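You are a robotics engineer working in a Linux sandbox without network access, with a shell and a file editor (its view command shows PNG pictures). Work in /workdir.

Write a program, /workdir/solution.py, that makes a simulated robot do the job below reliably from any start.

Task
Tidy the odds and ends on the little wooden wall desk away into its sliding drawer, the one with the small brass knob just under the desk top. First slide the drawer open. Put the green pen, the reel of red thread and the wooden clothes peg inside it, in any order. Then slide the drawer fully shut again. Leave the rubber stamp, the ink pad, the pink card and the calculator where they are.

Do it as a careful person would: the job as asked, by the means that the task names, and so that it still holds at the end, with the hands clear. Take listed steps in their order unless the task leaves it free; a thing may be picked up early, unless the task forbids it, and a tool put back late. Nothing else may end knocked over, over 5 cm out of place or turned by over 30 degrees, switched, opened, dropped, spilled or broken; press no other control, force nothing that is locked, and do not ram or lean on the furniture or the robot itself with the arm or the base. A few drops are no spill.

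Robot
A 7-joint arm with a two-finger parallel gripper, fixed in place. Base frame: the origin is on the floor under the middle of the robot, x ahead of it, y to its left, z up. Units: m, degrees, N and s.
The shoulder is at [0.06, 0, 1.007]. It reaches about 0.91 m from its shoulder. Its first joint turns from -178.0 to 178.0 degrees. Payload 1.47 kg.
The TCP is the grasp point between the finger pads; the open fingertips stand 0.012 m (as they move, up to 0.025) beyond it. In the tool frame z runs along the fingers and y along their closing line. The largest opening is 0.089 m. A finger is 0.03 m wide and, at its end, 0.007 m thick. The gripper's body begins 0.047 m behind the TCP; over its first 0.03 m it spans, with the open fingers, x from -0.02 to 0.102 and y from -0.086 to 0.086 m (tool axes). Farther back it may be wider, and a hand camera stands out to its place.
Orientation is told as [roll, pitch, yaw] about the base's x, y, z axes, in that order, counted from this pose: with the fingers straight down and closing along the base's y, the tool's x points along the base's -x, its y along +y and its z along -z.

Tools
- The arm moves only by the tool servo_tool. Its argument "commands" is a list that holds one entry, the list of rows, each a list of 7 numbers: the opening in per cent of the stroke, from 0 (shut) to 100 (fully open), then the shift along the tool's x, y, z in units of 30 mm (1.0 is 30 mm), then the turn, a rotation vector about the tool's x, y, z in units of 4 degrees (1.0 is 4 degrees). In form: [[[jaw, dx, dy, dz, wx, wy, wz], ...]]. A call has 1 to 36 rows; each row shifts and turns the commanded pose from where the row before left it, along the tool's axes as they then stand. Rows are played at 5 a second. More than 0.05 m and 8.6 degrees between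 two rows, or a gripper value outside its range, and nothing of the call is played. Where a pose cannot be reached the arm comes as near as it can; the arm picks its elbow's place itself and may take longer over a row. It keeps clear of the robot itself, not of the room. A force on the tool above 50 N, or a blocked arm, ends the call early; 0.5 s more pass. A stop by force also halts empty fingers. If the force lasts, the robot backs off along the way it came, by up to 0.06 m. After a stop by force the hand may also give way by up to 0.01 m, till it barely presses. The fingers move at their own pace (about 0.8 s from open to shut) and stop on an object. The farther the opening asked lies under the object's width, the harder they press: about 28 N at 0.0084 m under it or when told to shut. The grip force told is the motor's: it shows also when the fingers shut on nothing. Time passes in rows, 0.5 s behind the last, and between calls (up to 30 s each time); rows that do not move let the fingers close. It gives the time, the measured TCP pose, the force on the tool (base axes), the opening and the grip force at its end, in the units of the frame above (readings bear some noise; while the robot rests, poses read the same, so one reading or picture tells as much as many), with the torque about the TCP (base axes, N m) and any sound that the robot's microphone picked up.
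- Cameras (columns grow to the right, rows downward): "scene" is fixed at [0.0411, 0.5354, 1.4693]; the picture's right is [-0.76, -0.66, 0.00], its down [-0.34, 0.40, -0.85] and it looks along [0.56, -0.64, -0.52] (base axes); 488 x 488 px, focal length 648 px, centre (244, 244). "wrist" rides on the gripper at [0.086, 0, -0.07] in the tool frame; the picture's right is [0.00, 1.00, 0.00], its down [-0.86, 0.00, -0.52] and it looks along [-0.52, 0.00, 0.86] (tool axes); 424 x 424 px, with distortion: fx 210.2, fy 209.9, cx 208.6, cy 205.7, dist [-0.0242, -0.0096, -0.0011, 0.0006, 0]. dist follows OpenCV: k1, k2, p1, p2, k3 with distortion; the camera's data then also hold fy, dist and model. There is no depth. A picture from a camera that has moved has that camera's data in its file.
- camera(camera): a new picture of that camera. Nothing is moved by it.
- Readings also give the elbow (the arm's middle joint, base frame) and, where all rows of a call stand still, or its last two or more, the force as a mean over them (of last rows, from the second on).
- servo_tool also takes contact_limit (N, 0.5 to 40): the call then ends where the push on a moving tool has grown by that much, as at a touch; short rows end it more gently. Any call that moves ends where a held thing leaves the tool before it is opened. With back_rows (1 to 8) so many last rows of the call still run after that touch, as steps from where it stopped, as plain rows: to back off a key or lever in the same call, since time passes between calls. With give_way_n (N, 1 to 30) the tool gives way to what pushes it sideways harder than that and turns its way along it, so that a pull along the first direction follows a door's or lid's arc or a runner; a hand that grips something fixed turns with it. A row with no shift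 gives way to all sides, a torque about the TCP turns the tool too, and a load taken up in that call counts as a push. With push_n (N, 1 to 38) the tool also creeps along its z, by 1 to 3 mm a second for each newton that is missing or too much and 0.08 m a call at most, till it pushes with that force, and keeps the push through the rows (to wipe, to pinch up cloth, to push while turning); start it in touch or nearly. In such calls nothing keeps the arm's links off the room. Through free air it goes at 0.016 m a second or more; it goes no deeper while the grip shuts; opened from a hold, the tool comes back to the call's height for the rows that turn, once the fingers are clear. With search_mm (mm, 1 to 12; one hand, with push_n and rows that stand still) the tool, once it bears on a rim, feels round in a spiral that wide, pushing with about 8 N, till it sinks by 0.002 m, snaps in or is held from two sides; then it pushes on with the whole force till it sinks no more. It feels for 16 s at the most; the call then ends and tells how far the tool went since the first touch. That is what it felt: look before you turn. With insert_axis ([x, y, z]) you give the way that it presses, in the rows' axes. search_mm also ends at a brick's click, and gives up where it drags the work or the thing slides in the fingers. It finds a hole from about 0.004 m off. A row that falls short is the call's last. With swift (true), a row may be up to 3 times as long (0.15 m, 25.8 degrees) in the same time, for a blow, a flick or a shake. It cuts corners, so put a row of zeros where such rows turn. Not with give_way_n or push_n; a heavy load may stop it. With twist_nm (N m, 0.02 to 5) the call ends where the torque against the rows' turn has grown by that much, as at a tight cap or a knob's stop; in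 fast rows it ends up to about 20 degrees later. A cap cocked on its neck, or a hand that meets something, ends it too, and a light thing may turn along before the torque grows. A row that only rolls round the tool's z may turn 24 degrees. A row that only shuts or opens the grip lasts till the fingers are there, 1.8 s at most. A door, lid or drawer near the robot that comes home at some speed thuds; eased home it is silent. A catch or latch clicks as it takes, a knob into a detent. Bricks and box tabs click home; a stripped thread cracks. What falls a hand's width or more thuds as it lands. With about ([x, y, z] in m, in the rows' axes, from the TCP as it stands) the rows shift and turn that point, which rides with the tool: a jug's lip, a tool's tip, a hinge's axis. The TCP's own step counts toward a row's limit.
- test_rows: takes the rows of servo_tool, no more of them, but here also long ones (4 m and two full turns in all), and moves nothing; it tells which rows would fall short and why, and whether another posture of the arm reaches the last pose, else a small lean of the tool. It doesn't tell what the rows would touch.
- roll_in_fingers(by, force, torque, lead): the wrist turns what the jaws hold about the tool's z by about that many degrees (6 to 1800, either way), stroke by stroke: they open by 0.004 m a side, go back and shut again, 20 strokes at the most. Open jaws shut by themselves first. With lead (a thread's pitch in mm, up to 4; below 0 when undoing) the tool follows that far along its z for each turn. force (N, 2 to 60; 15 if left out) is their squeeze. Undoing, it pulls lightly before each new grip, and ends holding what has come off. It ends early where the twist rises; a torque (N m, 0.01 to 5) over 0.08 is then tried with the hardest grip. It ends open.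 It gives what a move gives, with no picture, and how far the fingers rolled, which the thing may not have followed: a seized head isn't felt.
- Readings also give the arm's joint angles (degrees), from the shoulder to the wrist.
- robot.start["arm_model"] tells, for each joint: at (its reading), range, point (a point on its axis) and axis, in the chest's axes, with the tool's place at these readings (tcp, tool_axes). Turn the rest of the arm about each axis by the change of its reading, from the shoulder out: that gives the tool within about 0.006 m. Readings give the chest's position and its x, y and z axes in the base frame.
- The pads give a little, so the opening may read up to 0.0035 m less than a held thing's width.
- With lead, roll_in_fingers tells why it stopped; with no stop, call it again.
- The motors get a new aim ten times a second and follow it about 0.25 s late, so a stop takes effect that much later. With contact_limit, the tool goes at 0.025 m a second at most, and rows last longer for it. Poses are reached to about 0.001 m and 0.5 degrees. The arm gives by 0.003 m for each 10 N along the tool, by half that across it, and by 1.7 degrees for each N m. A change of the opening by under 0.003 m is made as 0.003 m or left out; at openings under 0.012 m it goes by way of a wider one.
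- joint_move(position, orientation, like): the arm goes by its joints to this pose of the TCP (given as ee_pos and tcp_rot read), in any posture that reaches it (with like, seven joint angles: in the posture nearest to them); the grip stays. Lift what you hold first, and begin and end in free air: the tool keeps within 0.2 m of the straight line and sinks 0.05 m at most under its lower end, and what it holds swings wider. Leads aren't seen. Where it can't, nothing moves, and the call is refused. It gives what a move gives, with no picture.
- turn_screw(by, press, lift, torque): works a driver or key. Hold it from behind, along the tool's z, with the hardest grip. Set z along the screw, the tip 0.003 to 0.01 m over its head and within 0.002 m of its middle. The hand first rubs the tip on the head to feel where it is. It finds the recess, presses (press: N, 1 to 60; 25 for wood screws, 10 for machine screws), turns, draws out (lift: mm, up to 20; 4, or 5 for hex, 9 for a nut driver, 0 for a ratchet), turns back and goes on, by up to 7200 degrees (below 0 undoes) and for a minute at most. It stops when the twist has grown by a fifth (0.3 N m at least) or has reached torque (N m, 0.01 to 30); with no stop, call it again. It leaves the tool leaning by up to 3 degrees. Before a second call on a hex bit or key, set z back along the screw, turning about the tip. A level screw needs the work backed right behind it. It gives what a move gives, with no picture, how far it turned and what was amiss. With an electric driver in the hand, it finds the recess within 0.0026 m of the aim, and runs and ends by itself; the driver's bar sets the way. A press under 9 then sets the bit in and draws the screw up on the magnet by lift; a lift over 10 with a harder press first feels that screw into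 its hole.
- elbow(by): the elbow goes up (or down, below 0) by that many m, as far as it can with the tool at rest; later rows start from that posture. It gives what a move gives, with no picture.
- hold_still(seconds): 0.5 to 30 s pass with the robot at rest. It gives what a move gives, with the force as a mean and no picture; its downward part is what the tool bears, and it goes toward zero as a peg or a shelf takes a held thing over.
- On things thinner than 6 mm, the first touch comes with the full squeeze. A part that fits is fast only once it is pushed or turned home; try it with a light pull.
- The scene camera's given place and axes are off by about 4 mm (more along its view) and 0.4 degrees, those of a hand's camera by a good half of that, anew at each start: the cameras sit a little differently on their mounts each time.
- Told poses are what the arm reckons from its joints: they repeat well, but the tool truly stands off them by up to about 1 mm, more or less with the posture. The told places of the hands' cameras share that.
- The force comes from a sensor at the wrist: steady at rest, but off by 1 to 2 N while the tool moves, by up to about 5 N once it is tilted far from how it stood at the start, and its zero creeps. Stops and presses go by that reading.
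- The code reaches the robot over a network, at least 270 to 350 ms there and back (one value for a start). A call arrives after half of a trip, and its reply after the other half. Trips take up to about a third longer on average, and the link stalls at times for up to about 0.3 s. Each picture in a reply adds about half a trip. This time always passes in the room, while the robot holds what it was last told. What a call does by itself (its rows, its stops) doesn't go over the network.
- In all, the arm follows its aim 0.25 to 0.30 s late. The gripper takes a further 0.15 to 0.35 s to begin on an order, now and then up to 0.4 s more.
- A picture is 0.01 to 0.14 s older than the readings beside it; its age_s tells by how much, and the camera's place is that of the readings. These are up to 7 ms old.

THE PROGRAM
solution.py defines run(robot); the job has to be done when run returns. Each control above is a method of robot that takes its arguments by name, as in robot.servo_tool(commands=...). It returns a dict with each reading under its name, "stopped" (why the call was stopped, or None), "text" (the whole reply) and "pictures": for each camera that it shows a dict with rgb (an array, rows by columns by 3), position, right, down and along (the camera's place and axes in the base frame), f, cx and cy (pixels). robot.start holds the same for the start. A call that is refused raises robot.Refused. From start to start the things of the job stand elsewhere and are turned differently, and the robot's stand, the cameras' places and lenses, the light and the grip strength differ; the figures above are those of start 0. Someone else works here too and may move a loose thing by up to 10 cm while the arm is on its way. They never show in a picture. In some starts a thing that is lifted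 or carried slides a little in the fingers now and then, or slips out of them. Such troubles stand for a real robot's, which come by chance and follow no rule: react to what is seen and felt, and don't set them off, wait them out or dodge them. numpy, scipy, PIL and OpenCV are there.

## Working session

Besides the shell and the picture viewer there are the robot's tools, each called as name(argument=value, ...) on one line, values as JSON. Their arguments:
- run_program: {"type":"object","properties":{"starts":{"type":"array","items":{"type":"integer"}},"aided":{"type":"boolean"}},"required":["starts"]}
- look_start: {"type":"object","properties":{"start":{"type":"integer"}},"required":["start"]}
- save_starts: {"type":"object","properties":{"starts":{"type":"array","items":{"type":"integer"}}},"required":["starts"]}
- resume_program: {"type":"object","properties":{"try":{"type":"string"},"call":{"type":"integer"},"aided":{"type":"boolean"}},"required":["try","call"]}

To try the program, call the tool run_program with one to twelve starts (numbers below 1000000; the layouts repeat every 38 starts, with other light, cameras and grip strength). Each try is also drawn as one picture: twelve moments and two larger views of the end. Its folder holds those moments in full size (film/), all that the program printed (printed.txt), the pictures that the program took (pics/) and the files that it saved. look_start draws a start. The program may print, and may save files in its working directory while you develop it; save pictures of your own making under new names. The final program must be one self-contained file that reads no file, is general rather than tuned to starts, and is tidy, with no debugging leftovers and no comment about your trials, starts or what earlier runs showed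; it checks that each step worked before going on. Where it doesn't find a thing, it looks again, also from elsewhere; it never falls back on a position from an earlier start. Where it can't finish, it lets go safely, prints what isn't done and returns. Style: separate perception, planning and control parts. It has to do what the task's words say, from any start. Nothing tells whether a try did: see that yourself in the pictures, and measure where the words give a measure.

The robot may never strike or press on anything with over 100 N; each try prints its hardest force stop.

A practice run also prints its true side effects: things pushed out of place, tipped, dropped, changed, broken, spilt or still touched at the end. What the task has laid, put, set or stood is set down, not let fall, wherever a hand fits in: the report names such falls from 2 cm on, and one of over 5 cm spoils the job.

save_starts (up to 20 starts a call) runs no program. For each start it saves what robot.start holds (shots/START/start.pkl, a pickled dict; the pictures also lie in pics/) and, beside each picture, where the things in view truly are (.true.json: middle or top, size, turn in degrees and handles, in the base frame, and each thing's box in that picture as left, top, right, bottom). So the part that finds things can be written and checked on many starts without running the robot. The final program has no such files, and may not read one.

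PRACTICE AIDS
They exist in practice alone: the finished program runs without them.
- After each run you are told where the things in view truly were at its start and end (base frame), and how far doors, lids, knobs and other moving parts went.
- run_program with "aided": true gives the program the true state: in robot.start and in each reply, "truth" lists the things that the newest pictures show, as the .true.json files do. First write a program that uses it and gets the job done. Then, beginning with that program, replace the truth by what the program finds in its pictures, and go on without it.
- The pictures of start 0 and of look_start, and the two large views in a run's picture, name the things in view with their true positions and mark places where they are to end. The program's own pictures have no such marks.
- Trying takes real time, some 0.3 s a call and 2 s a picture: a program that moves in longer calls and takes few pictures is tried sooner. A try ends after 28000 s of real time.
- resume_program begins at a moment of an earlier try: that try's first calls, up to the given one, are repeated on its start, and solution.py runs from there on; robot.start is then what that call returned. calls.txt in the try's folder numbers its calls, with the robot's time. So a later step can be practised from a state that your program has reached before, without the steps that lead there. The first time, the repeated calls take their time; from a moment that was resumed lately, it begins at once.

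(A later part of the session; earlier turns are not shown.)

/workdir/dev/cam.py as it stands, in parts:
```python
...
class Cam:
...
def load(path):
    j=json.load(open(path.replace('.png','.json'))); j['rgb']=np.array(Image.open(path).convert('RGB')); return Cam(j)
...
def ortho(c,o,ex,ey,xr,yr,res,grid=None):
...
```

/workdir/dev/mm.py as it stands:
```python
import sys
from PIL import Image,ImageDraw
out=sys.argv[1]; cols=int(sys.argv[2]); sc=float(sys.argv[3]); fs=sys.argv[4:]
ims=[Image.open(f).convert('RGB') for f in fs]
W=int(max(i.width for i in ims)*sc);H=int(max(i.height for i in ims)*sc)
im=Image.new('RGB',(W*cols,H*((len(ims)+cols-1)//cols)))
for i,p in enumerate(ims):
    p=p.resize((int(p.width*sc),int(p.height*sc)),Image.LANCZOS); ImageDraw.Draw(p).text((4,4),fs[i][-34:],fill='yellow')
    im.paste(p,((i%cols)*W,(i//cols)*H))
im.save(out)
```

run_program(starts=[0,2,7,9,17], aided=true)

```text
start 0: the program ran to its end; ended at 42 s after 28 calls; force stops 0; side effects: none; picture: runs/004_start0/film.png
truly, at the start (base frame, m): order desk drawer middle [0.773, 0.02, 0.782], slid to 0.0 (shut 0.0, open 0.203); pen middle [0.72, -0.08, 0.865], turned -80.0 degrees; thread reel middle [0.72, 0.04, 0.88], turned 0.0 degrees; clothes peg middle [0.72, 0.12, 0.865], turned 0.0 degrees
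truly, at the end (base frame, m): order desk drawer middle [0.57, 0.02, 0.782], slid to 0.2028 (shut 0.0, open 0.203); pen middle [0.72, -0.08, 0.865], turned -80.0 degrees; order desk drawer top [0.594, 0.02, 0.762], turned 0.0 degrees; thread reel middle [0.72, 0.04, 0.88], turned 0.0 degrees; clothes peg middle [0.72, 0.12, 0.865], turned 0.0 degrees; white candle middle [0.604, 0.095, 0.771], turned 0.0 degrees; white candle middle [0.605, 0.124, 0.771], turned 2.0 degrees; white candle middle [0.606, 0.147, 0.771], turned 0.0 degrees; white candle middle [0.605, 0.176, 0.771], turned 0.0 degrees; white candle middle [0.606, 0.199, 0.771], turned 0.0 degrees; index card middle [0.835, -0.025, 0.867], turned 90.0 degrees; ink pad middle [0.88, 0.09, 0.868], turned -90.0 degrees; calculator middle [0.86, -0.14, 0.87], turned -84.0 degrees
truly, parts that move: order desk drawer slides from 0 (shut) to 203 (open) mm: 0 at the start, 0 to 202.8 on the way, 202.8 at the end
.2, -0.1, 0.2] o 0.089 0.1 q [32.5, 17.0, -38.2, 78.2, 10.3, 88.2, 175.3]  
6.4 p [0.7043, 0.021, 0.9962] F [-0.1, -0.1, 0.2] o 0.089 0.1 q [20.3, 41.0, -33.4, 59.1, 21.3, 85.3, 172.1]  
9.5 p [0.5945, 0.02, 0.9149] F [0.1, 0.0, 0.0] o 0.089 0.0 q [40.2, 11.4, -39.5, 117.8, 9.8, 43.8, 175.4]  
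11.7 p [0.605, 0.0203, 0.835] F [0.0, -0.1, 0.0] o 0.0486 0.0 q [34.8, 18.3, -31.0, 128.4, 25.2, 17.1, 163.6]  
15.2 p [0.6471, 0.0194, 0.8052] F [0.1, 0.1, 0.2] o 0.0486 0.1 q [28.7, 28.6, -25.7, 118.2, 30.7, 18.1, 160.4]  
17.3 p [0.6473, 0.0202, 0.805] F [0.1, 2.8, 0.5] o 0.0218 28.1 q [28.8, 28.7, -25.6, 118.2, 30.8, 18.1, 160.3]  {'mean force': [0.04, 0.97, 0.23]}
every row is in reach
19.2 p [0.6472, 0.0202, 0.805] F [11.7, 2.9, 0.0] o 0.0218 27.8 q [28.5, 28.4, -25.3, 118.6, 31.2, 17.4, 159.7]  
   err [ 0.0043  0.0002 -0.0005] [-0.  -0.2 -0.1]
now 0.0
20.7 p [0.6281, 0.0202, 0.805] F [11.2, 2.9, -0.3] o 0.0218 28.4 q [29.6, 25.6, -25.4, 123.2, 31.5, 15.1, 159.1]  
now 0.0192
22.7 p [0.587, 0.0202, 0.8052] F [12.0, 3.3, -2.8] o 0.0218 27.6 q [32.6, 19.7, -27.1, 132.1, 30.8, 11.8, 159.2]  
now 0.0602
24.6 p [0.5475, 0.0203, 0.8053] F [11.3, 3.7, -5.2] o 0.0218 28.3 q [36.6, 14.0, -29.9, 140.6, 28.6, 8.5, 160.9]  
now 0.0996
26.8 p [0.4958, 0.0204, 0.8053] F [12.1, 3.9, -11.0] o 0.0218 28.0 q [51.8, 6.3, -44.7, 151.6, 21.2, 4.8, 167.1]  
   err [-0.0021  0.0004 -0.0002] [-0.1  0.4  0.2]
now 0.1515
28.7 p [0.4582, 0.0201, 0.807] F [11.8, 6.8, -8.7] o 0.0218 28.2 q [118.1, 4.4, -109.2, 159.1, 24.2, 2.7, 165.5]  
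now 0.1877
30.9 p [0.4423, 0.0203, 0.8075] F [-0.1, 5.1, 0.8] o 0.0218 28.1 q [130.3, 7.0, -117.6, 161.1, 38.8, 2.5, 154.9] stopped in row 7: the force on the tool changed by as much as was asked; the commanded pose now lies on the row's line, as far along as the tool got {'stopped in row 7': "the force on the tool changed by as much as was asked; the commanded pose now lies on the row's line, as far along as the tool got"}
   err [0.0124 0.0003 0.002 ] [ 0.1 -0.6  0. ]
now 0.2028
33.8 p [0.4422, 0.0203, 0.8074] F [0.3, -0.2, 0.1] o 0.0483 0.2 q [130.2, 7.0, -117.6, 161.1, 38.8, 2.7, 155.0]  {'mean force': [0.21, 0.29, 0.21]}
36.2 p [0.443, 0.019, 0.907] F [0.2, 0.1, 0.1] o 0.0483 0.0 q [137.7, 33.8, -131.4, 155.3, 42.0, 34.9, 153.5]  
38.7 p [0.604, 0.0198, 1.0454] F [0.3, 0.2, 0.5] o 0.0483 0.2 q [55.3, 27.2, -69.4, 86.5, 25.3, 84.0, 165.4]  
41.8 p [0.5739, 0.0209, 0.9148] F [0.2, 0.0, 0.2] o 0.0483 0.1 q [62.8, 26.3, -68.5, 110.6, 28.1, 62.2, 162.4]

start 2: the program ran to its end; ended at 42 s after 28 calls; force stops 0; side effects: none; picture: runs/004_start2/film.png
truly, at the start (base frame, m): order desk drawer middle [0.673, 0.07, 0.782], slid to 0.0 (shut 0.0, open 0.203); pen middle [0.62, -0.03, 0.865], turned -80.0 degrees; thread reel middle [0.62, 0.09, 0.88], turned 0.0 degrees; clothes peg middle [0.62, 0.17, 0.865], turned 0.0 degrees
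truly, at the end (base frame, m): order desk drawer middle [0.47, 0.07, 0.782], slid to 0.2028 (shut 0.0, open 0.203); pen middle [0.62, -0.03, 0.865], turned -80.0 degrees; order desk drawer top [0.494, 0.07, 0.762], turned 0.0 degrees; thread reel middle [0.62, 0.09, 0.88], turned 0.0 degrees; clothes peg middle [0.62, 0.17, 0.865], turned 0.0 degrees; white candle middle [0.504, 0.145, 0.771], turned 0.0 degrees; white candle middle [0.505, 0.174, 0.771], turned 2.0 degrees; white candle middle [0.505, 0.197, 0.771], turned 0.0 degrees; white candle middle [0.505, 0.226, 0.771], turned 0.0 degrees; white candle middle [0.506, 0.249, 0.771], turned 0.0 degrees; index card middle [0.735, 0.025, 0.867], turned 90.0 degrees; ink pad middle [0.78, 0.14, 0.868], turned -90.0 degrees; calculator middle [0.76, -0.09, 0.87], turned -84.0 degrees; rubber stamp middle [0.79, 0.26, 0.899], turned -90.0 degrees
truly, parts that move: order desk drawer slides from 0 (shut) to 203 (open) mm: 0 at the start, 0 to 202.8 on the way, 202.8 at the end
953] F [0.4, -0.2, -0.1] o 0.0889 0.1 q [43.7, -6.4, -32.5, 101.7, -3.4, 83.7, -168.3]  
6.2 p [0.6037, 0.0699, 0.9961] F [0.0, -0.5, 0.2] o 0.0889 0.1 q [20.5, 14.6, -15.1, 94.3, 4.0, 71.6, -175.4]  
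9.3 p [0.4947, 0.0703, 0.9143] F [0.0, -0.2, -0.3] o 0.0889 0.0 q [22.8, -8.3, -12.8, 138.0, -5.5, 40.4, -166.0]  
11.4 p [0.5048, 0.0695, 0.8354] F [-0.1, -0.2, -0.2] o 0.0486 0.0 q [21.0, 0.9, -12.8, 148.6, -14.1, 11.2, -158.4]  
15.0 p [0.548, 0.0704, 0.8059] F [0.0, -0.3, 0.0] o 0.0486 0.1 q [18.0, 12.4, -9.9, 140.8, -7.8, 7.0, -163.7]  
17.6 p [0.548, 0.07, 0.8058] F [0.5, -2.0, 0.0] o 0.0217 27.9 q [18.1, 12.4, -10.0, 140.9, -8.0, 6.9, -163.6]  {'mean force': [0.14, -1.03, 0.12]}
every row is in reach
19.5 p [0.5462, 0.0701, 0.8056] F [7.2, -1.3, -0.1] o 0.0217 27.8 q [17.7, 12.1, -9.6, 141.2, -7.7, 7.0, -163.9]  
   err [0.0033 0.0001 0.0001] [ 0.1 -0.2  0. ]
now 0.0018
21.0 p [0.5271, 0.0699, 0.8058] F [7.2, -0.7, -0.3] o 0.0217 27.8 q [18.8, 9.4, -10.7, 145.0, -9.9, 6.0, -161.8]  
now 0.021
22.9 p [0.4886, 0.0698, 0.8059] F [7.2, -0.5, -0.2] o 0.0217 28.1 q [22.4, 4.0, -15.3, 152.2, -19.4, 4.1, -153.5]  
now 0.0593
24.9 p [0.4482, 0.0699, 0.8059] F [6.7, -0.8, -0.4] o 0.0217 27.3 q [21.8, -2.0, -16.8, 158.7, -34.5, 3.8, -141.0]  
now 0.0997
27.2 p [0.3975, 0.0699, 0.8061] F [6.8, -0.8, -0.4] o 0.0217 28.0 q [16.7, -10.5, -13.3, 166.9, -46.1, 4.8, -131.3]  
now 0.1504
29.1 p [0.3572, 0.0699, 0.8062] F [5.9, 0.0, -0.2] o 0.0217 28.0 q [15.7, -19.2, -12.1, 174.3, -48.1, 6.9, -129.5]  
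now 0.1909
30.9 p [0.345, 0.0699, 0.806] F [0.6, 0.0, 0.1] o 0.0217 27.9 q [17.0, -22.4, -13.0, 176.4, -47.2, 8.7, -130.2] stopped in row 5: the force on the tool changed by as much as was asked; the commanded pose now lies on the row's line, as far along as the tool got {'stopped in row 5': "the force on the tool changed by as much as was asked; the commanded pose now lies on the row's line, as far along as the tool got"}
   err [ 0.0151 -0.0001  0.0005] [-0.1  0.5  0.1]
now 0.2028
33.6 p [0.345, 0.0699, 0.8052] F [0.3, -0.1, -0.2] o 0.0483 0.1 q [16.7, -22.0, -12.8, 176.3, -47.4, 8.3, -129.9]  {'mean force': [-0.2, -0.38, 0.53]}
35.4 p [0.3441, 0.0706, 0.9057] F [-0.3, 0.0, 0.0] o 0.0483 0.0 q [31.8, -50.8, -18.0, 171.7, -30.7, 42.0, -141.9]  
38.7 p [0.5037, 0.0702, 1.0445] F [-0.3, -0.3, 0.0] o 0.0483 0.1 q [45.7, -7.0, -34.5, 110.5, -4.3, 75.5, -167.6]  
41.1 p [0.474, 0.0694, 0.9147] F [0.4, -0.2, -0.3] o 0.0483 0.0 q [44.2, -7.1, -34.0, 132.6, -4.7, 53.3, -167.0]

start 7: the program ran to its end; ended at 40 s after 28 calls; force stops 0; side effects: none; picture: runs/004_start7/film.png
truly, at the start (base frame, m): order desk drawer middle [0.455, -0.426, 0.782], slid to 0.0 (shut 0.0, open 0.203); pen middle [0.347, -0.459, 0.865], turned -125.0 degrees; thread reel middle [0.431, -0.375, 0.88], turned -45.0 degrees; clothes peg middle [0.488, -0.318, 0.865], turned -45.0 degrees
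truly, at the end (base frame, m): order desk drawer middle [0.337, -0.309, 0.782], slid to 0.1665 (shut 0.0, open 0.203); pen middle [0.347, -0.459, 0.865], turned -125.0 degrees; order desk drawer top [0.354, -0.326, 0.762], turned -45.0 degrees; thread reel middle [0.431, -0.375, 0.88], turned -45.0 degrees; clothes peg middle [0.488, -0.318, 0.865], turned -45.0 degrees; white candle middle [0.414, -0.28, 0.771], turned -45.0 degrees; white candle middle [0.436, -0.26, 0.771], turned -43.0 degrees; white candle middle [0.452, -0.244, 0.771], turned -45.0 degrees; white candle middle [0.472, -0.223, 0.771], turned -45.0 degrees; white candle middle [0.489, -0.208, 0.771], turned -45.0 degrees; index card middle [0.467, -0.502, 0.867], turned 45.0 degrees; ink pad middle [0.58, -0.452, 0.868], turned -135.0 degrees; calculator middle [0.403, -0.601, 0.87], turned -129.0 degrees; rubber stamp middle [0.672, -0.374, 0.899], turned -135.0 degrees
truly, parts that move: order desk drawer slides from 0 (shut) to 203 (open) mm: 0 at the start, 0 to 166.5 on the way, 166.5 at the end; ceiling fan regulator turns from 0 (shut) to 240 (open) degrees: 0 at the start, 0 to 0 on the way, 0 at the end; wash room light switch turns from -7 (shut) to 7 (open) degrees: 7 at the start, 7 to 7 on the way, 7 at the end; work light switch turns from -7 (shut) to 7 (open) degrees: 7 at the start, 7 to 7 on the way, 7 at the end; sink light switch turns from -7 (shut) to 7 (open) degrees: -7 at the start, -7 to -7 on the way, -7 at the end
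.1 q [-117.1, -15.6, 76.1, 152.6, 51.0, 17.0, 138.7]  
14.3 p [0.3671, -0.3376, 0.8056] F [0.1, 0.0, 0.0] o 0.0486 0.1 q [-161.4, -17.4, 120.7, 143.2, 59.3, 14.2, 131.7]  
16.4 p [0.3664, -0.3374, 0.8056] F [-0.2, -1.5, -0.2] o 0.0218 23.0 q [-161.3, -17.3, 120.8, 143.4, 59.8, 13.7, 131.4]  {'mean force': [-0.04, -0.81, -0.06]}
would fall short: row 15, 19, 20, 21 (row 15: the arm would meet the robot's body; short by 0.008 m and 0.0 degrees; another posture of the arm reaches the last pose)
18.2 p [0.3654, -0.3363, 0.8057] F [3.9, -8.5, 0.0] o 0.0218 22.8 q [-159.6, -17.7, 119.3, 143.6, 61.6, 14.0, 130.0]  
   err [ 0.0023 -0.0022  0.0002] [-0.3 -0.1  0.1]
now 0.0015
19.7 p [0.3528, -0.3238, 0.8056] F [4.6, -8.1, 0.0] o 0.0218 22.9 q [-154.4, -14.6, 114.8, 147.4, 58.9, 11.9, 131.8]  
now 0.0193
21.8 p [0.3231, -0.2942, 0.8055] F [3.5, -8.0, -1.2] o 0.0218 22.8 q [-125.4, -8.4, 86.9, 156.4, 53.2, 7.1, 135.9]  
now 0.0612
23.8 p [0.2968, -0.2679, 0.8053] F [3.2, -9.0, -0.1] o 0.0218 22.7 q [-104.5, -15.3, 69.2, 161.4, 69.9, 11.1, 124.2]  
now 0.0983
26.6 p [0.26, -0.2313, 0.8055] F [2.6, -9.5, -1.4] o 0.0218 23.3 q [-71.3, -20.4, 38.6, 172.3, 65.3, 9.4, 129.5]  
now 0.15
28.5 p [0.2487, -0.2201, 0.8052] F [1.9, -10.3, -1.2] o 0.0218 22.8 q [-61.5, -23.5, 28.8, 176.6, 56.8, 8.3, 136.9]  {'out of reach, approached as far as the arm can': "row 3 (row 3: the arm would meet the robot's body; short by 0.008 m and 0.0 degrees)"}
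   err [ 0.0164 -0.0168 -0.0003] [0.1 0.1 0. ]
now 0.1657
29.5 p [0.2482, -0.2196, 0.8052] F [2.4, -9.9, -0.9] o 0.0218 22.9 q [-61.5, -23.7, 28.9, 176.8, 56.8, 8.4, 136.9]  {'out of reach, approached as far as the arm can': "row 1 (row 1: the arm would meet the robot's body; short by 0.003 m and 0.0 degrees)"}
   err [ 0.0357 -0.0361 -0.0003] [0.1 0.1 0. ]
now 0.1664
32.5 p [0.2482, -0.2196, 0.8052] F [0.3, 0.1, 0.5] o 0.0483 0.0 q [-61.5, -23.6, 28.8, 176.7, 56.8, 8.4, 136.9]  {'mean force': [0.03, -0.27, 0.46]}
34.0 p [0.2474, -0.2179, 0.859] F [0.3, 0.0, 0.1] o 0.0483 0.0 q [-69.8, -46.1, 31.4, 176.4, 43.7, 31.5, 146.8]  {'out of reach, approached as far as the arm can': "row 3 (row 3: the arm would meet the robot's body; short by 0.022 m and 0.0 degrees)"}
   err [-0.0008  0.0017 -0.0462] [ 0.1  0.2 -0. ]
36.4 p [0.3354, -0.3072, 1.0458] F [-0.2, -0.1, 0.2] o 0.0483 0.0 q [-92.4, -17.1, 38.5, 117.4, 11.1, 76.3, 167.2]  
39.0 p [0.3141, -0.2844, 0.9144] F [0.0, -0.1, 0.0] o 0.0483 0.0 q [-89.4, -16.7, 39.7, 139.3, 12.8, 54.8, 166.5]

start 9: the program ran to its end; ended at 40 s after 28 calls; force stops 0; side effects: none; picture: runs/004_start9/film.png
truly, at the start (base frame, m): order desk drawer middle [0.773, 0.17, 0.782], slid to 0.0 (shut 0.0, open 0.203); pen middle [0.72, 0.07, 0.865], turned -80.0 degrees; thread reel middle [0.72, 0.19, 0.88], turned 0.0 degrees; clothes peg middle [0.72, 0.27, 0.865], turned 0.0 degrees
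truly, at the end (base frame, m): order desk drawer middle [0.57, 0.17, 0.782], slid to 0.2028 (shut 0.0, open 0.203); pen middle [0.72, 0.07, 0.865], turned -80.0 degrees; order desk drawer top [0.594, 0.17, 0.762], turned 0.0 degrees; thread reel middle [0.72, 0.19, 0.88], turned 0.0 degrees; clothes peg middle [0.72, 0.27, 0.865], turned 0.0 degrees; white candle middle [0.605, 0.245, 0.771], turned 0.0 degrees; white candle middle [0.605, 0.274, 0.771], turned 2.0 degrees; white candle middle [0.606, 0.297, 0.771], turned 0.0 degrees; white candle middle [0.605, 0.326, 0.771], turned 0.0 degrees; white candle middle [0.606, 0.349, 0.771], turned 0.0 degrees; index card middle [0.835, 0.125, 0.867], turned 90.0 degrees; ink pad middle [0.88, 0.24, 0.868], turned -90.0 degrees; calculator middle [0.86, 0.01, 0.87], turned -84.0 degrees; rubber stamp middle [0.89, 0.36, 0.899], turned -90.0 degrees
truly, parts that move: order desk drawer slides from 0 (shut) to 203 (open) mm: 0 at the start, 0 to 202.8 on the way, 202.8 at the end
 -44.2, 102.4, -139.1]  
4.5 p [0.7043, 0.1697, 0.9961] F [0.0, -0.1, 0.4] o 0.0888 0.0 q [171.6, -59.6, -109.9, 42.6, -55.4, 100.1, -148.1]  
7.0 p [0.5946, 0.17, 0.9144] F [-0.4, -0.4, 0.2] o 0.0888 0.1 q [133.3, -49.3, -95.9, 107.1, -60.3, 68.6, -124.7]  
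8.9 p [0.6048, 0.1714, 0.8349] F [-0.3, 0.4, -0.1] o 0.0488 0.0 q [134.4, -51.1, -105.8, 116.1, -78.8, 52.6, -111.7]  
12.4 p [0.6482, 0.1689, 0.8051] F [0.1, 0.3, -0.2] o 0.0488 0.0 q [141.5, -57.3, -111.9, 106.4, -81.3, 53.0, -114.9]  
15.1 p [0.6483, 0.1691, 0.8052] F [-0.2, 0.8, 0.1] o 0.0215 27.6 q [141.5, -57.3, -111.9, 106.4, -81.4, 53.0, -114.9]  {'mean force': [-0.02, 0.52, -0.12]}
every row is in reach
17.1 p [0.6475, 0.1689, 0.8049] F [11.0, 3.6, -0.1] o 0.0215 27.0 q [141.2, -57.0, -111.9, 107.0, -82.0, 52.5, -114.1]  
   err [ 0.0046 -0.0011 -0.0006] [-0.  -0.3 -0.1]
now 0.0007
18.5 p [0.6279, 0.1692, 0.8053] F [11.6, 2.1, -0.4] o 0.0215 28.3 q [138.8, -55.2, -110.9, 111.6, -83.0, 51.5, -111.3]  
now 0.0203
20.6 p [0.5884, 0.1692, 0.8053] F [11.4, 1.8, -1.7] o 0.0215 27.3 q [134.7, -51.1, -108.9, 119.5, -82.6, 49.5, -107.8]  
now 0.0597
22.7 p [0.5479, 0.1693, 0.8055] F [11.2, 1.3, -2.1] o 0.0215 28.2 q [129.9, -47.6, -105.7, 127.5, -83.5, 48.0, -103.4]  
now 0.0999
25.0 p [0.4984, 0.1694, 0.8053] F [11.5, 1.2, -5.1] o 0.0215 28.1 q [123.8, -43.5, -100.5, 136.6, -84.2, 46.5, -98.3]  
now 0.1496
27.1 p [0.4583, 0.1694, 0.8057] F [10.5, -0.2, -4.2] o 0.0215 27.5 q [118.3, -40.7, -95.2, 143.6, -84.5, 45.4, -94.4]  
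now 0.1895
29.2 p [0.4428, 0.1697, 0.8067] F [-4.0, -0.9, 3.4] o 0.0215 27.8 q [115.9, -39.5, -92.6, 146.3, -84.5, 44.9, -92.8] stopped in row 7: the force on the tool changed by as much as was asked; the commanded pose now lies on the row's line, as far along as the tool got {'stopped in row 7': "the force on the tool changed by as much as was asked; the commanded pose now lies on the row's line, as far along as the tool got"}
   err [ 0.0129 -0.0003  0.0012] [-0.4 -0.  -0.1]
now 0.2028
32.4 p [0.4428, 0.1697, 0.8067] F [0.0, 0.2, -0.1] o 0.0485 0.1 q [115.9, -39.5, -92.6, 146.3, -84.5, 44.9, -92.8]  {'mean force': [-0.12, 0.23, 0.01]}
34.0 p [0.4444, 0.1693, 0.9064] F [0.1, 0.0, -0.2] o 0.0485 0.1 q [100.9, -44.1, -68.4, 144.2, -67.5, 57.2, -105.4]  
36.6 p [0.6044, 0.1709, 1.0446] F [0.5, 0.4, -0.1] o 0.0485 0.1 q [146.9, -44.5, -97.3, 77.1, -43.9, 94.1, -137.5]  
39.0 p [0.5742, 0.1689, 0.915] F [0.0, 0.0, 0.0] o 0.0485 0.0 q [136.7, -48.9, -97.9, 101.7, -50.5, 76.5, -129.1]

start 17: the program ran to its end; ended at 39 s after 28 calls; force stops 0; side effects: none; picture: runs/004_start17/film.png
truly, at the start (base frame, m): order desk drawer middle [0.391, 0.49, 0.782], slid to 0.0 (shut 0.0, open 0.203); pen middle [0.424, 0.382, 0.865], turned -35.0 degrees; thread reel middle [0.339, 0.467, 0.88], turned 45.0 degrees; clothes peg middle [0.283, 0.523, 0.865], turned 45.0 degrees; index card middle [0.467, 0.502, 0.867], turned 135.0 degrees; ink pad middle [0.417, 0.615, 0.868], turned -45.0 degrees; rubber stamp middle [0.339, 0.707, 0.899], turned -45.0 degrees; calculator middle [0.566, 0.438, 0.87], turned -39.0 degrees
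truly, at the end (base frame, m): order desk drawer middle [0.248, 0.347, 0.782], slid to 0.2028 (shut 0.0, open 0.203); pen middle [0.424, 0.382, 0.865], turned -35.0 degrees; order desk drawer top [0.265, 0.364, 0.762], turned 45.0 degrees; thread reel middle [0.339, 0.467, 0.88], turned 45.0 degrees; clothes peg middle [0.283, 0.523, 0.865], turned 45.0 degrees; white candle middle [0.219, 0.424, 0.771], turned 45.0 degrees; white candle middle [0.199, 0.445, 0.771], turned 47.0 degrees; white candle middle [0.183, 0.461, 0.771], turned 45.0 degrees; white candle middle [0.162, 0.481, 0.771], turned 45.0 degrees; white candle middle [0.147, 0.499, 0.771], turned 45.0 degrees; index card middle [0.467, 0.502, 0.867], turned 135.0 degrees; ink pad middle [0.417, 0.615, 0.868], turned -45.0 degrees; calculator middle [0.566, 0.438, 0.87], turned -39.0 degrees; rubber stamp middle [0.339, 0.707, 0.899], turned -45.0 degrees
truly, parts that move: order desk drawer slides from 0 (shut) to 203 (open) mm: 0 at the start, 0 to 202.8 on the way, 202.8 at the end
 -0.1] o 0.0887 0.0 q [60.9, -10.1, -0.5, 106.9, 0.0, 83.0, -164.7]  
4.5 p [0.343, 0.4411, 0.9952] F [0.0, 0.0, -0.1] o 0.0887 0.0 q [58.5, 9.6, -1.2, 100.4, 0.1, 70.2, -167.7]  
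7.0 p [0.2636, 0.3629, 0.9145] F [-0.3, -0.2, 0.1] o 0.0887 0.0 q [59.8, -12.6, 2.0, 142.4, -3.6, 40.8, -160.6]  
9.0 p [0.2725, 0.3719, 0.8355] F [0.1, 0.0, 0.7] o 0.0487 0.1 q [54.2, -2.6, 5.1, 152.0, -21.7, 12.3, -145.4]  
12.5 p [0.3035, 0.4011, 0.8059] F [-0.1, -0.1, 0.5] o 0.0487 0.0 q [53.5, 9.2, 2.6, 143.9, -31.1, 8.4, -139.1]  
14.7 p [0.302, 0.402, 0.806] F [-2.7, 2.5, 0.4] o 0.0217 27.8 q [53.5, 9.1, 2.6, 144.0, -31.1, 8.0, -138.9]  {'mean force': [-1.31, 1.33, 0.37]}
every row is in reach
16.7 p [0.302, 0.402, 0.8059] F [3.7, 10.9, 0.3] o 0.0217 27.2 q [53.4, 9.1, 2.7, 144.1, -31.1, 7.8, -138.9]  
   err [0.0029 0.0039 0.0004] [ 0.4 -0.2  0.1]
now 0.0
18.2 p [0.2897, 0.3892, 0.8058] F [6.0, 14.4, -0.8] o 0.0217 28.6 q [54.2, 6.6, 1.9, 147.5, -33.9, 6.8, -135.8]  
   err [0.0012 0.0017 0.0003] [ 0.6 -0.2  0. ]
now 0.0179
20.3 p [0.2594, 0.359, 0.806] F [5.2, 14.5, -1.5] o 0.0217 28.1 q [54.4, 0.5, 2.5, 154.7, -38.1, 6.5, -130.8]  
now 0.0605
22.2 p [0.231, 0.3307, 0.806] F [3.5, 14.9, -3.4] o 0.0217 27.3 q [54.3, -5.8, 3.9, 161.6, -39.4, 6.6, -128.3]  
now 0.1005
24.6 p [0.1971, 0.2966, 0.8061] F [3.4, 16.0, -1.3] o 0.0217 27.7 q [58.1, -14.6, 2.6, 170.2, -40.0, 7.1, -125.5]  
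now 0.1486
26.7 p [0.1677, 0.2674, 0.8062] F [2.0, 17.9, -4.2] o 0.0217 28.0 q [61.4, -24.5, 2.9, 178.3, -38.4, 8.4, -123.7]  
now 0.1898
28.6 p [0.1576, 0.2572, 0.8071] F [-2.1, -2.7, 3.9] o 0.0217 27.9 q [66.0, -28.6, -0.2, 180.4, -39.4, 11.4, -121.6] stopped in row 5: the force on the tool changed by as much as was asked; the commanded pose now lies on the row's line, as far along as the tool got {'stopped in row 5': "the force on the tool changed by as much as was asked; the commanded pose now lies on the row's line, as far along as the tool got"}
   err [0.0091 0.0097 0.0016] [ 0.4 -0.4 -0. ]
now 0.2028
31.8 p [0.1576, 0.2573, 0.8071] F [0.0, -0.2, 0.4] o 0.0484 0.1 q [66.0, -28.7, -0.1, 180.4, -39.4, 11.5, -121.6]  {'mean force': [0.0, -0.06, 0.49]}
33.5 p [0.1577, 0.2575, 0.9069] F [-0.1, -0.2, 0.2] o 0.0484 0.1 q [82.8, -54.4, -9.2, 173.3, -24.6, 45.9, -133.8]  
36.2 p [0.2721, 0.3707, 1.045] F [0.1, -0.1, 0.0] o 0.0484 0.0 q [89.9, -11.8, -26.8, 115.3, -5.5, 75.0, -160.1]  
38.6 p [0.2511, 0.3487, 0.9147] F [0.0, 0.2, 0.2] o 0.0484 0.1 q [87.8, -11.0, -25.7, 136.6, -6.0, 53.6, -158.9]
```

```bash
cd /workdir; ls runs/004_start0/pics | grep png | tr '\n' ' '; R=runs/004_start; python3 dev/mm.py pics/a.png 3 1.2 ${R}0/pics/026_wrist.png ${R}0/pics/028_wrist.png ${R}0/pics/010_wrist.png ${R}7/pics/026_wrist.png ${R}7/pics/022_scene.png ${R}17/pics/022_scene.png
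```

```text
000_scene.png 000_wrist.png 002_wrist.png 005_wrist.png 007_wrist.png 010_wrist.png 012_wrist.png 015_wrist.png 026_wrist.png 027_scene.png 032_wrist.png 034_wrist.png Traceback (most recent call last):
  File "/workdir/dev/mm.py", line 4, in <module>
    ims=[Image.open(f).convert('RGB') for f in fs]
         ~~~~~~~~~~^^^
    fp = builtins.open(filename, "rb")
FileNotFoundError: [Errno 2] No such file or directory: 'runs/004_start0/pics/028_wrist.png'
```

View /workdir/pics/a.png

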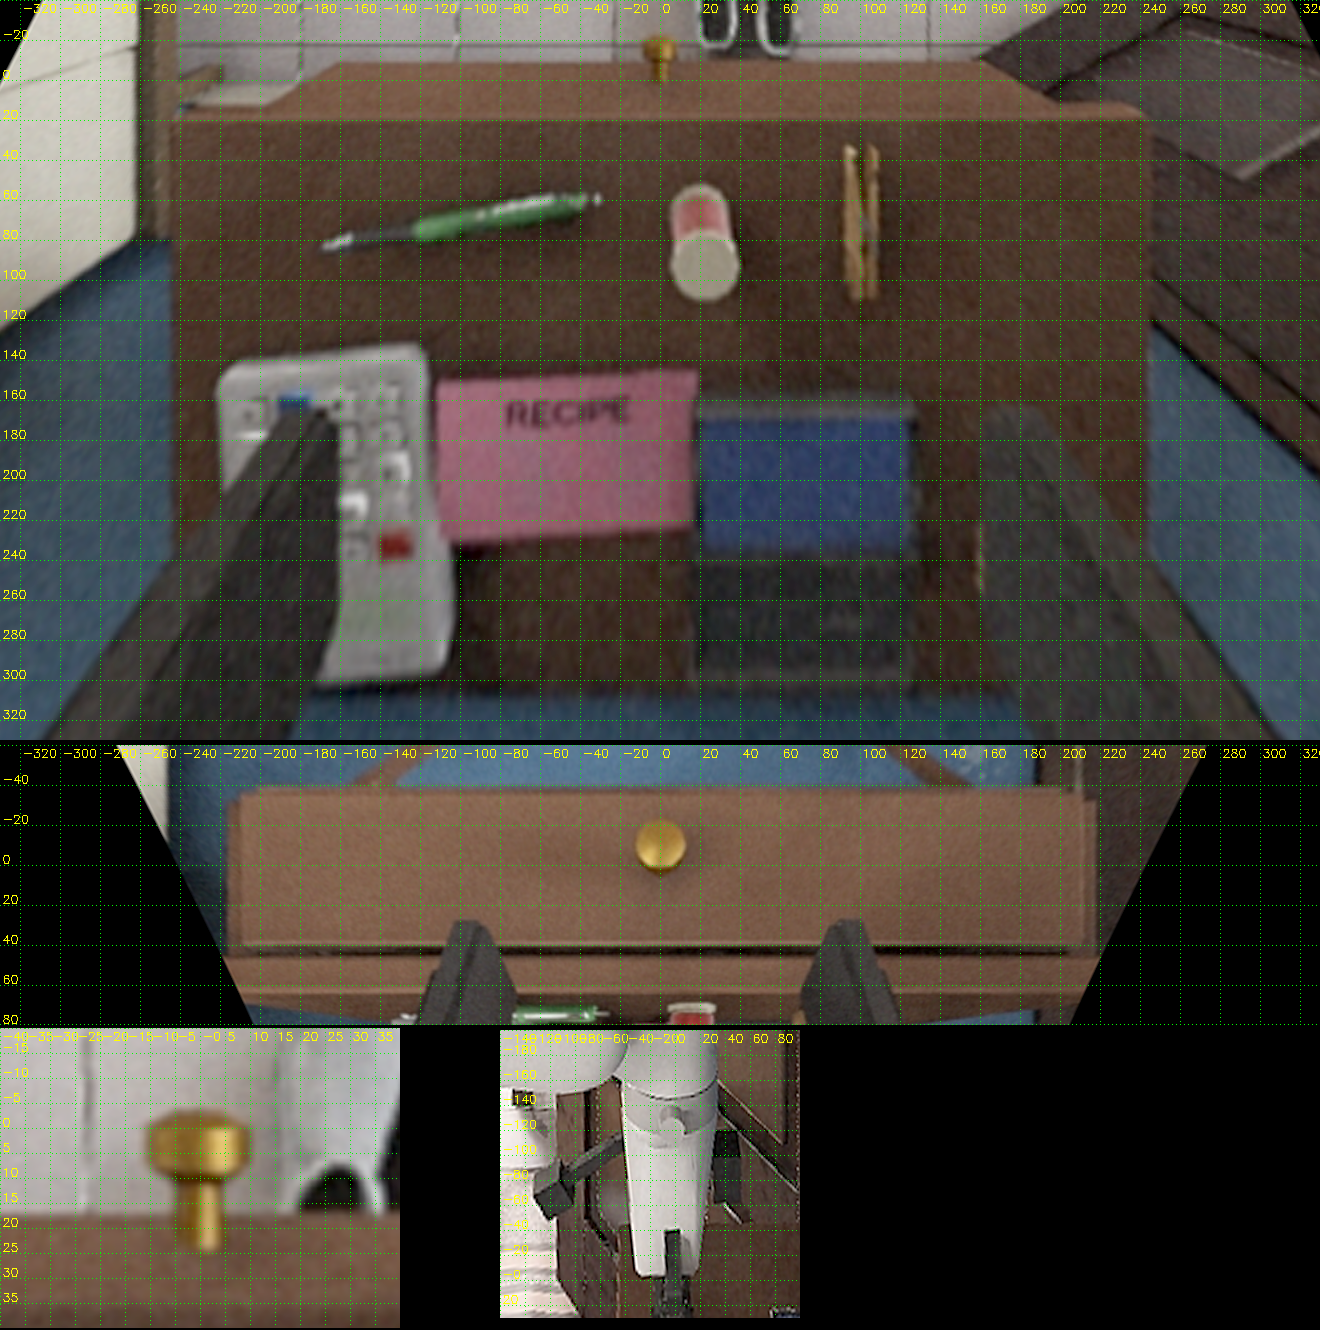

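```bash
cd /workdir; R=runs/004_start; python3 dev/mm.py pics/a.png 3 1.2 ${R}0/pics/032_wrist.png ${R}0/pics/034_wrist.png ${R}0/pics/015_wrist.png ${R}7/pics/032_wrist.png ${R}7/pics/027_scene.png ${R}17/pics/027_scene.png; ls ${R}7/pics ${R}17/pics | grep png | tr '\n' ' '
```

```text
000_scene.png 000_wrist.png 002_wrist.png 004_wrist.png 007_wrist.png 009_wrist.png 012_wrist.png 014_wrist.png 025_wrist.png 026_scene.png 031_wrist.png 033_wrist.png 000_scene.png 000_wrist.png 002_wrist.png 005_wrist.png 007_wrist.png 010_wrist.png 012_wrist.png 015_wrist.png 026_wrist.png 027_scene.png 032_wrist.png 034_wrist.png Traceback (most recent call last):
  File "/workdir/dev/mm.py", line 4, in <module>
    ims=[Image.open(f).convert('RGB') for f in fs]
         ~~~~~~~~~~^^^
    fp = builtins.open(filename, "rb")
FileNotFoundError: [Errno 2] No such file or directory: 'runs/004_start17/pics/027_scene.png'
```

```bash
cd /workdir; R=runs/004_start; python3 dev/mm.py pics/a.png 3 1.2 ${R}0/pics/032_wrist.png ${R}0/pics/034_wrist.png ${R}0/pics/015_wrist.png ${R}7/pics/032_wrist.png ${R}7/pics/027_scene.png ${R}17/pics/026_scene.png && echo ok
```

```text
ok
```

View /workdir/pics/a.png

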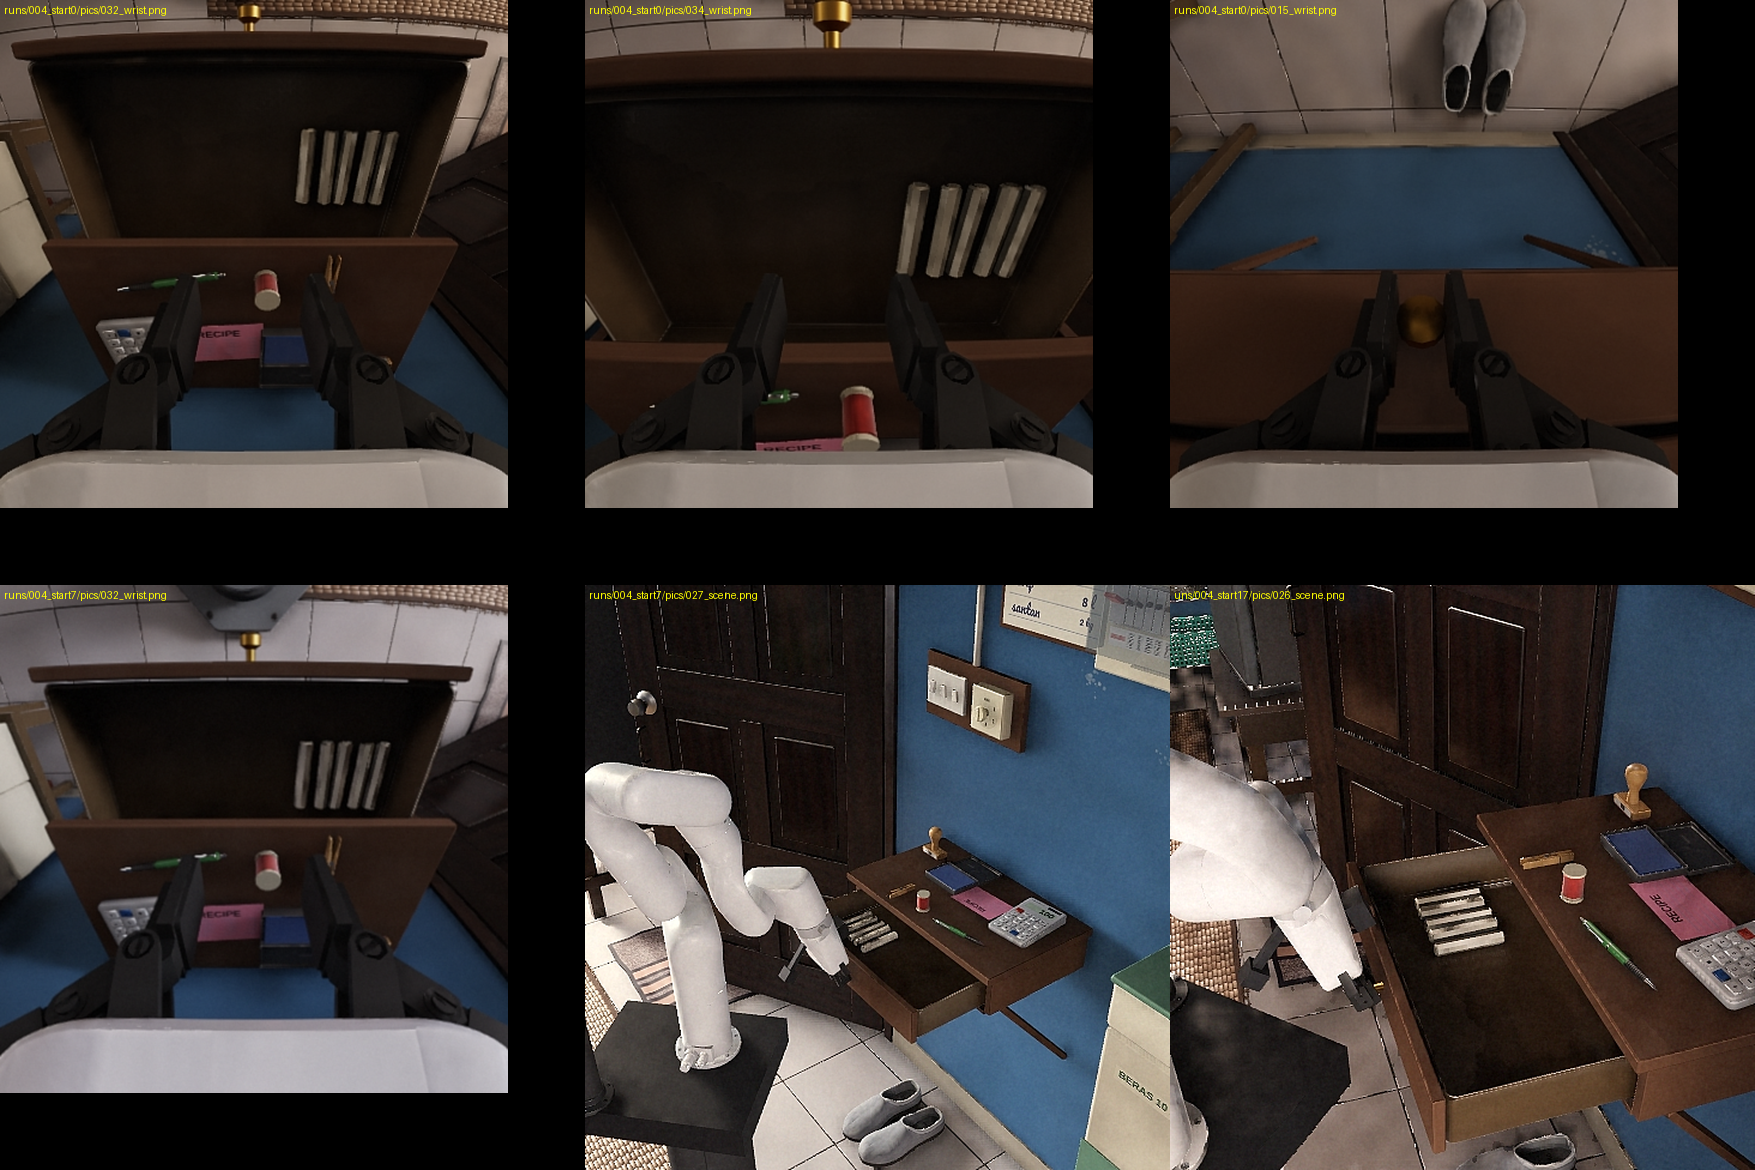

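```bash
cd /workdir/dev; cat > t2.py <<'E'
from cam import *
R='../runs/004_start0/pics/'
k=np.array([.654-.2028,.02,.795])
c=load(R+'032_wrist.png')
a=ortho(c,[k[0],k[1],.762],[0,1,0],[1,0,0],(-.23,.23),(0,.27),.0007,.02)
b=ortho(c,[k[0],k[1],.835],[0,1,0],[1,0,0],(-.23,.23),(0,.27),.0007,.02)
c2=load('../runs/004_start17/pics/026_scene.png')
D=np.array([[.7071,.7071,0],[-.7071,.7071,0]])
k2=np.array([.307,.406,0])-.2028*D[0]
d=ortho(c2,k2-.2*D[1],D[0],[0,0,-1],(-.02,.3),(-.88,-.73),.0007,.01)
e=ortho(c2,k2+.195*D[1],D[0],[0,0,-1],(-.02,.3),(-.88,-.73),.0007,.01)
im=np.zeros((620,1320,3),'u1')
im[:a.shape[0],:a.shape[1]]=a; im[:b.shape[0],660:660+b.shape[1]]=b; im[395:395+d.shape[0],:d.shape[1]]=d; im[395:395+e.shape[0],660:660+e.shape[1]]=e
# hand
import pickle
from scipy.spatial.transform import Rotation as Rot
hs=[]
for s in (16,17,13,11,19,6):
    st=pickle.load(open(f'../shots/{s}/start.pkl','rb')); c=Cam(st['pictures']['scene']); p=np.array(st['ee_pos'])
    v=p-c.pos; print(s,np.round(v/np.linalg.norm(v),2))
    hs.append(ortho(c,p,[1,0,0],[0,0,-1],(-.13,.09),(-.18,.03),.0005,.02))
im=np.vstack([im,np.hstack(hs[:3]),np.hstack(hs[3:])])
Image.fromarray((255*(im/255)**.55).astype('u1')).save('../pics/a.png')
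E
python3 t2.py
```

```text
16 [-0.19  0.86 -0.47]
17 [-0.34  0.87 -0.37]
13 [ 0.84 -0.36 -0.41]
11 [-0.46 -0.64 -0.61]
19 [ 0.37  0.62 -0.7 ]
6 [ 0.26  0.75 -0.6 ]
```

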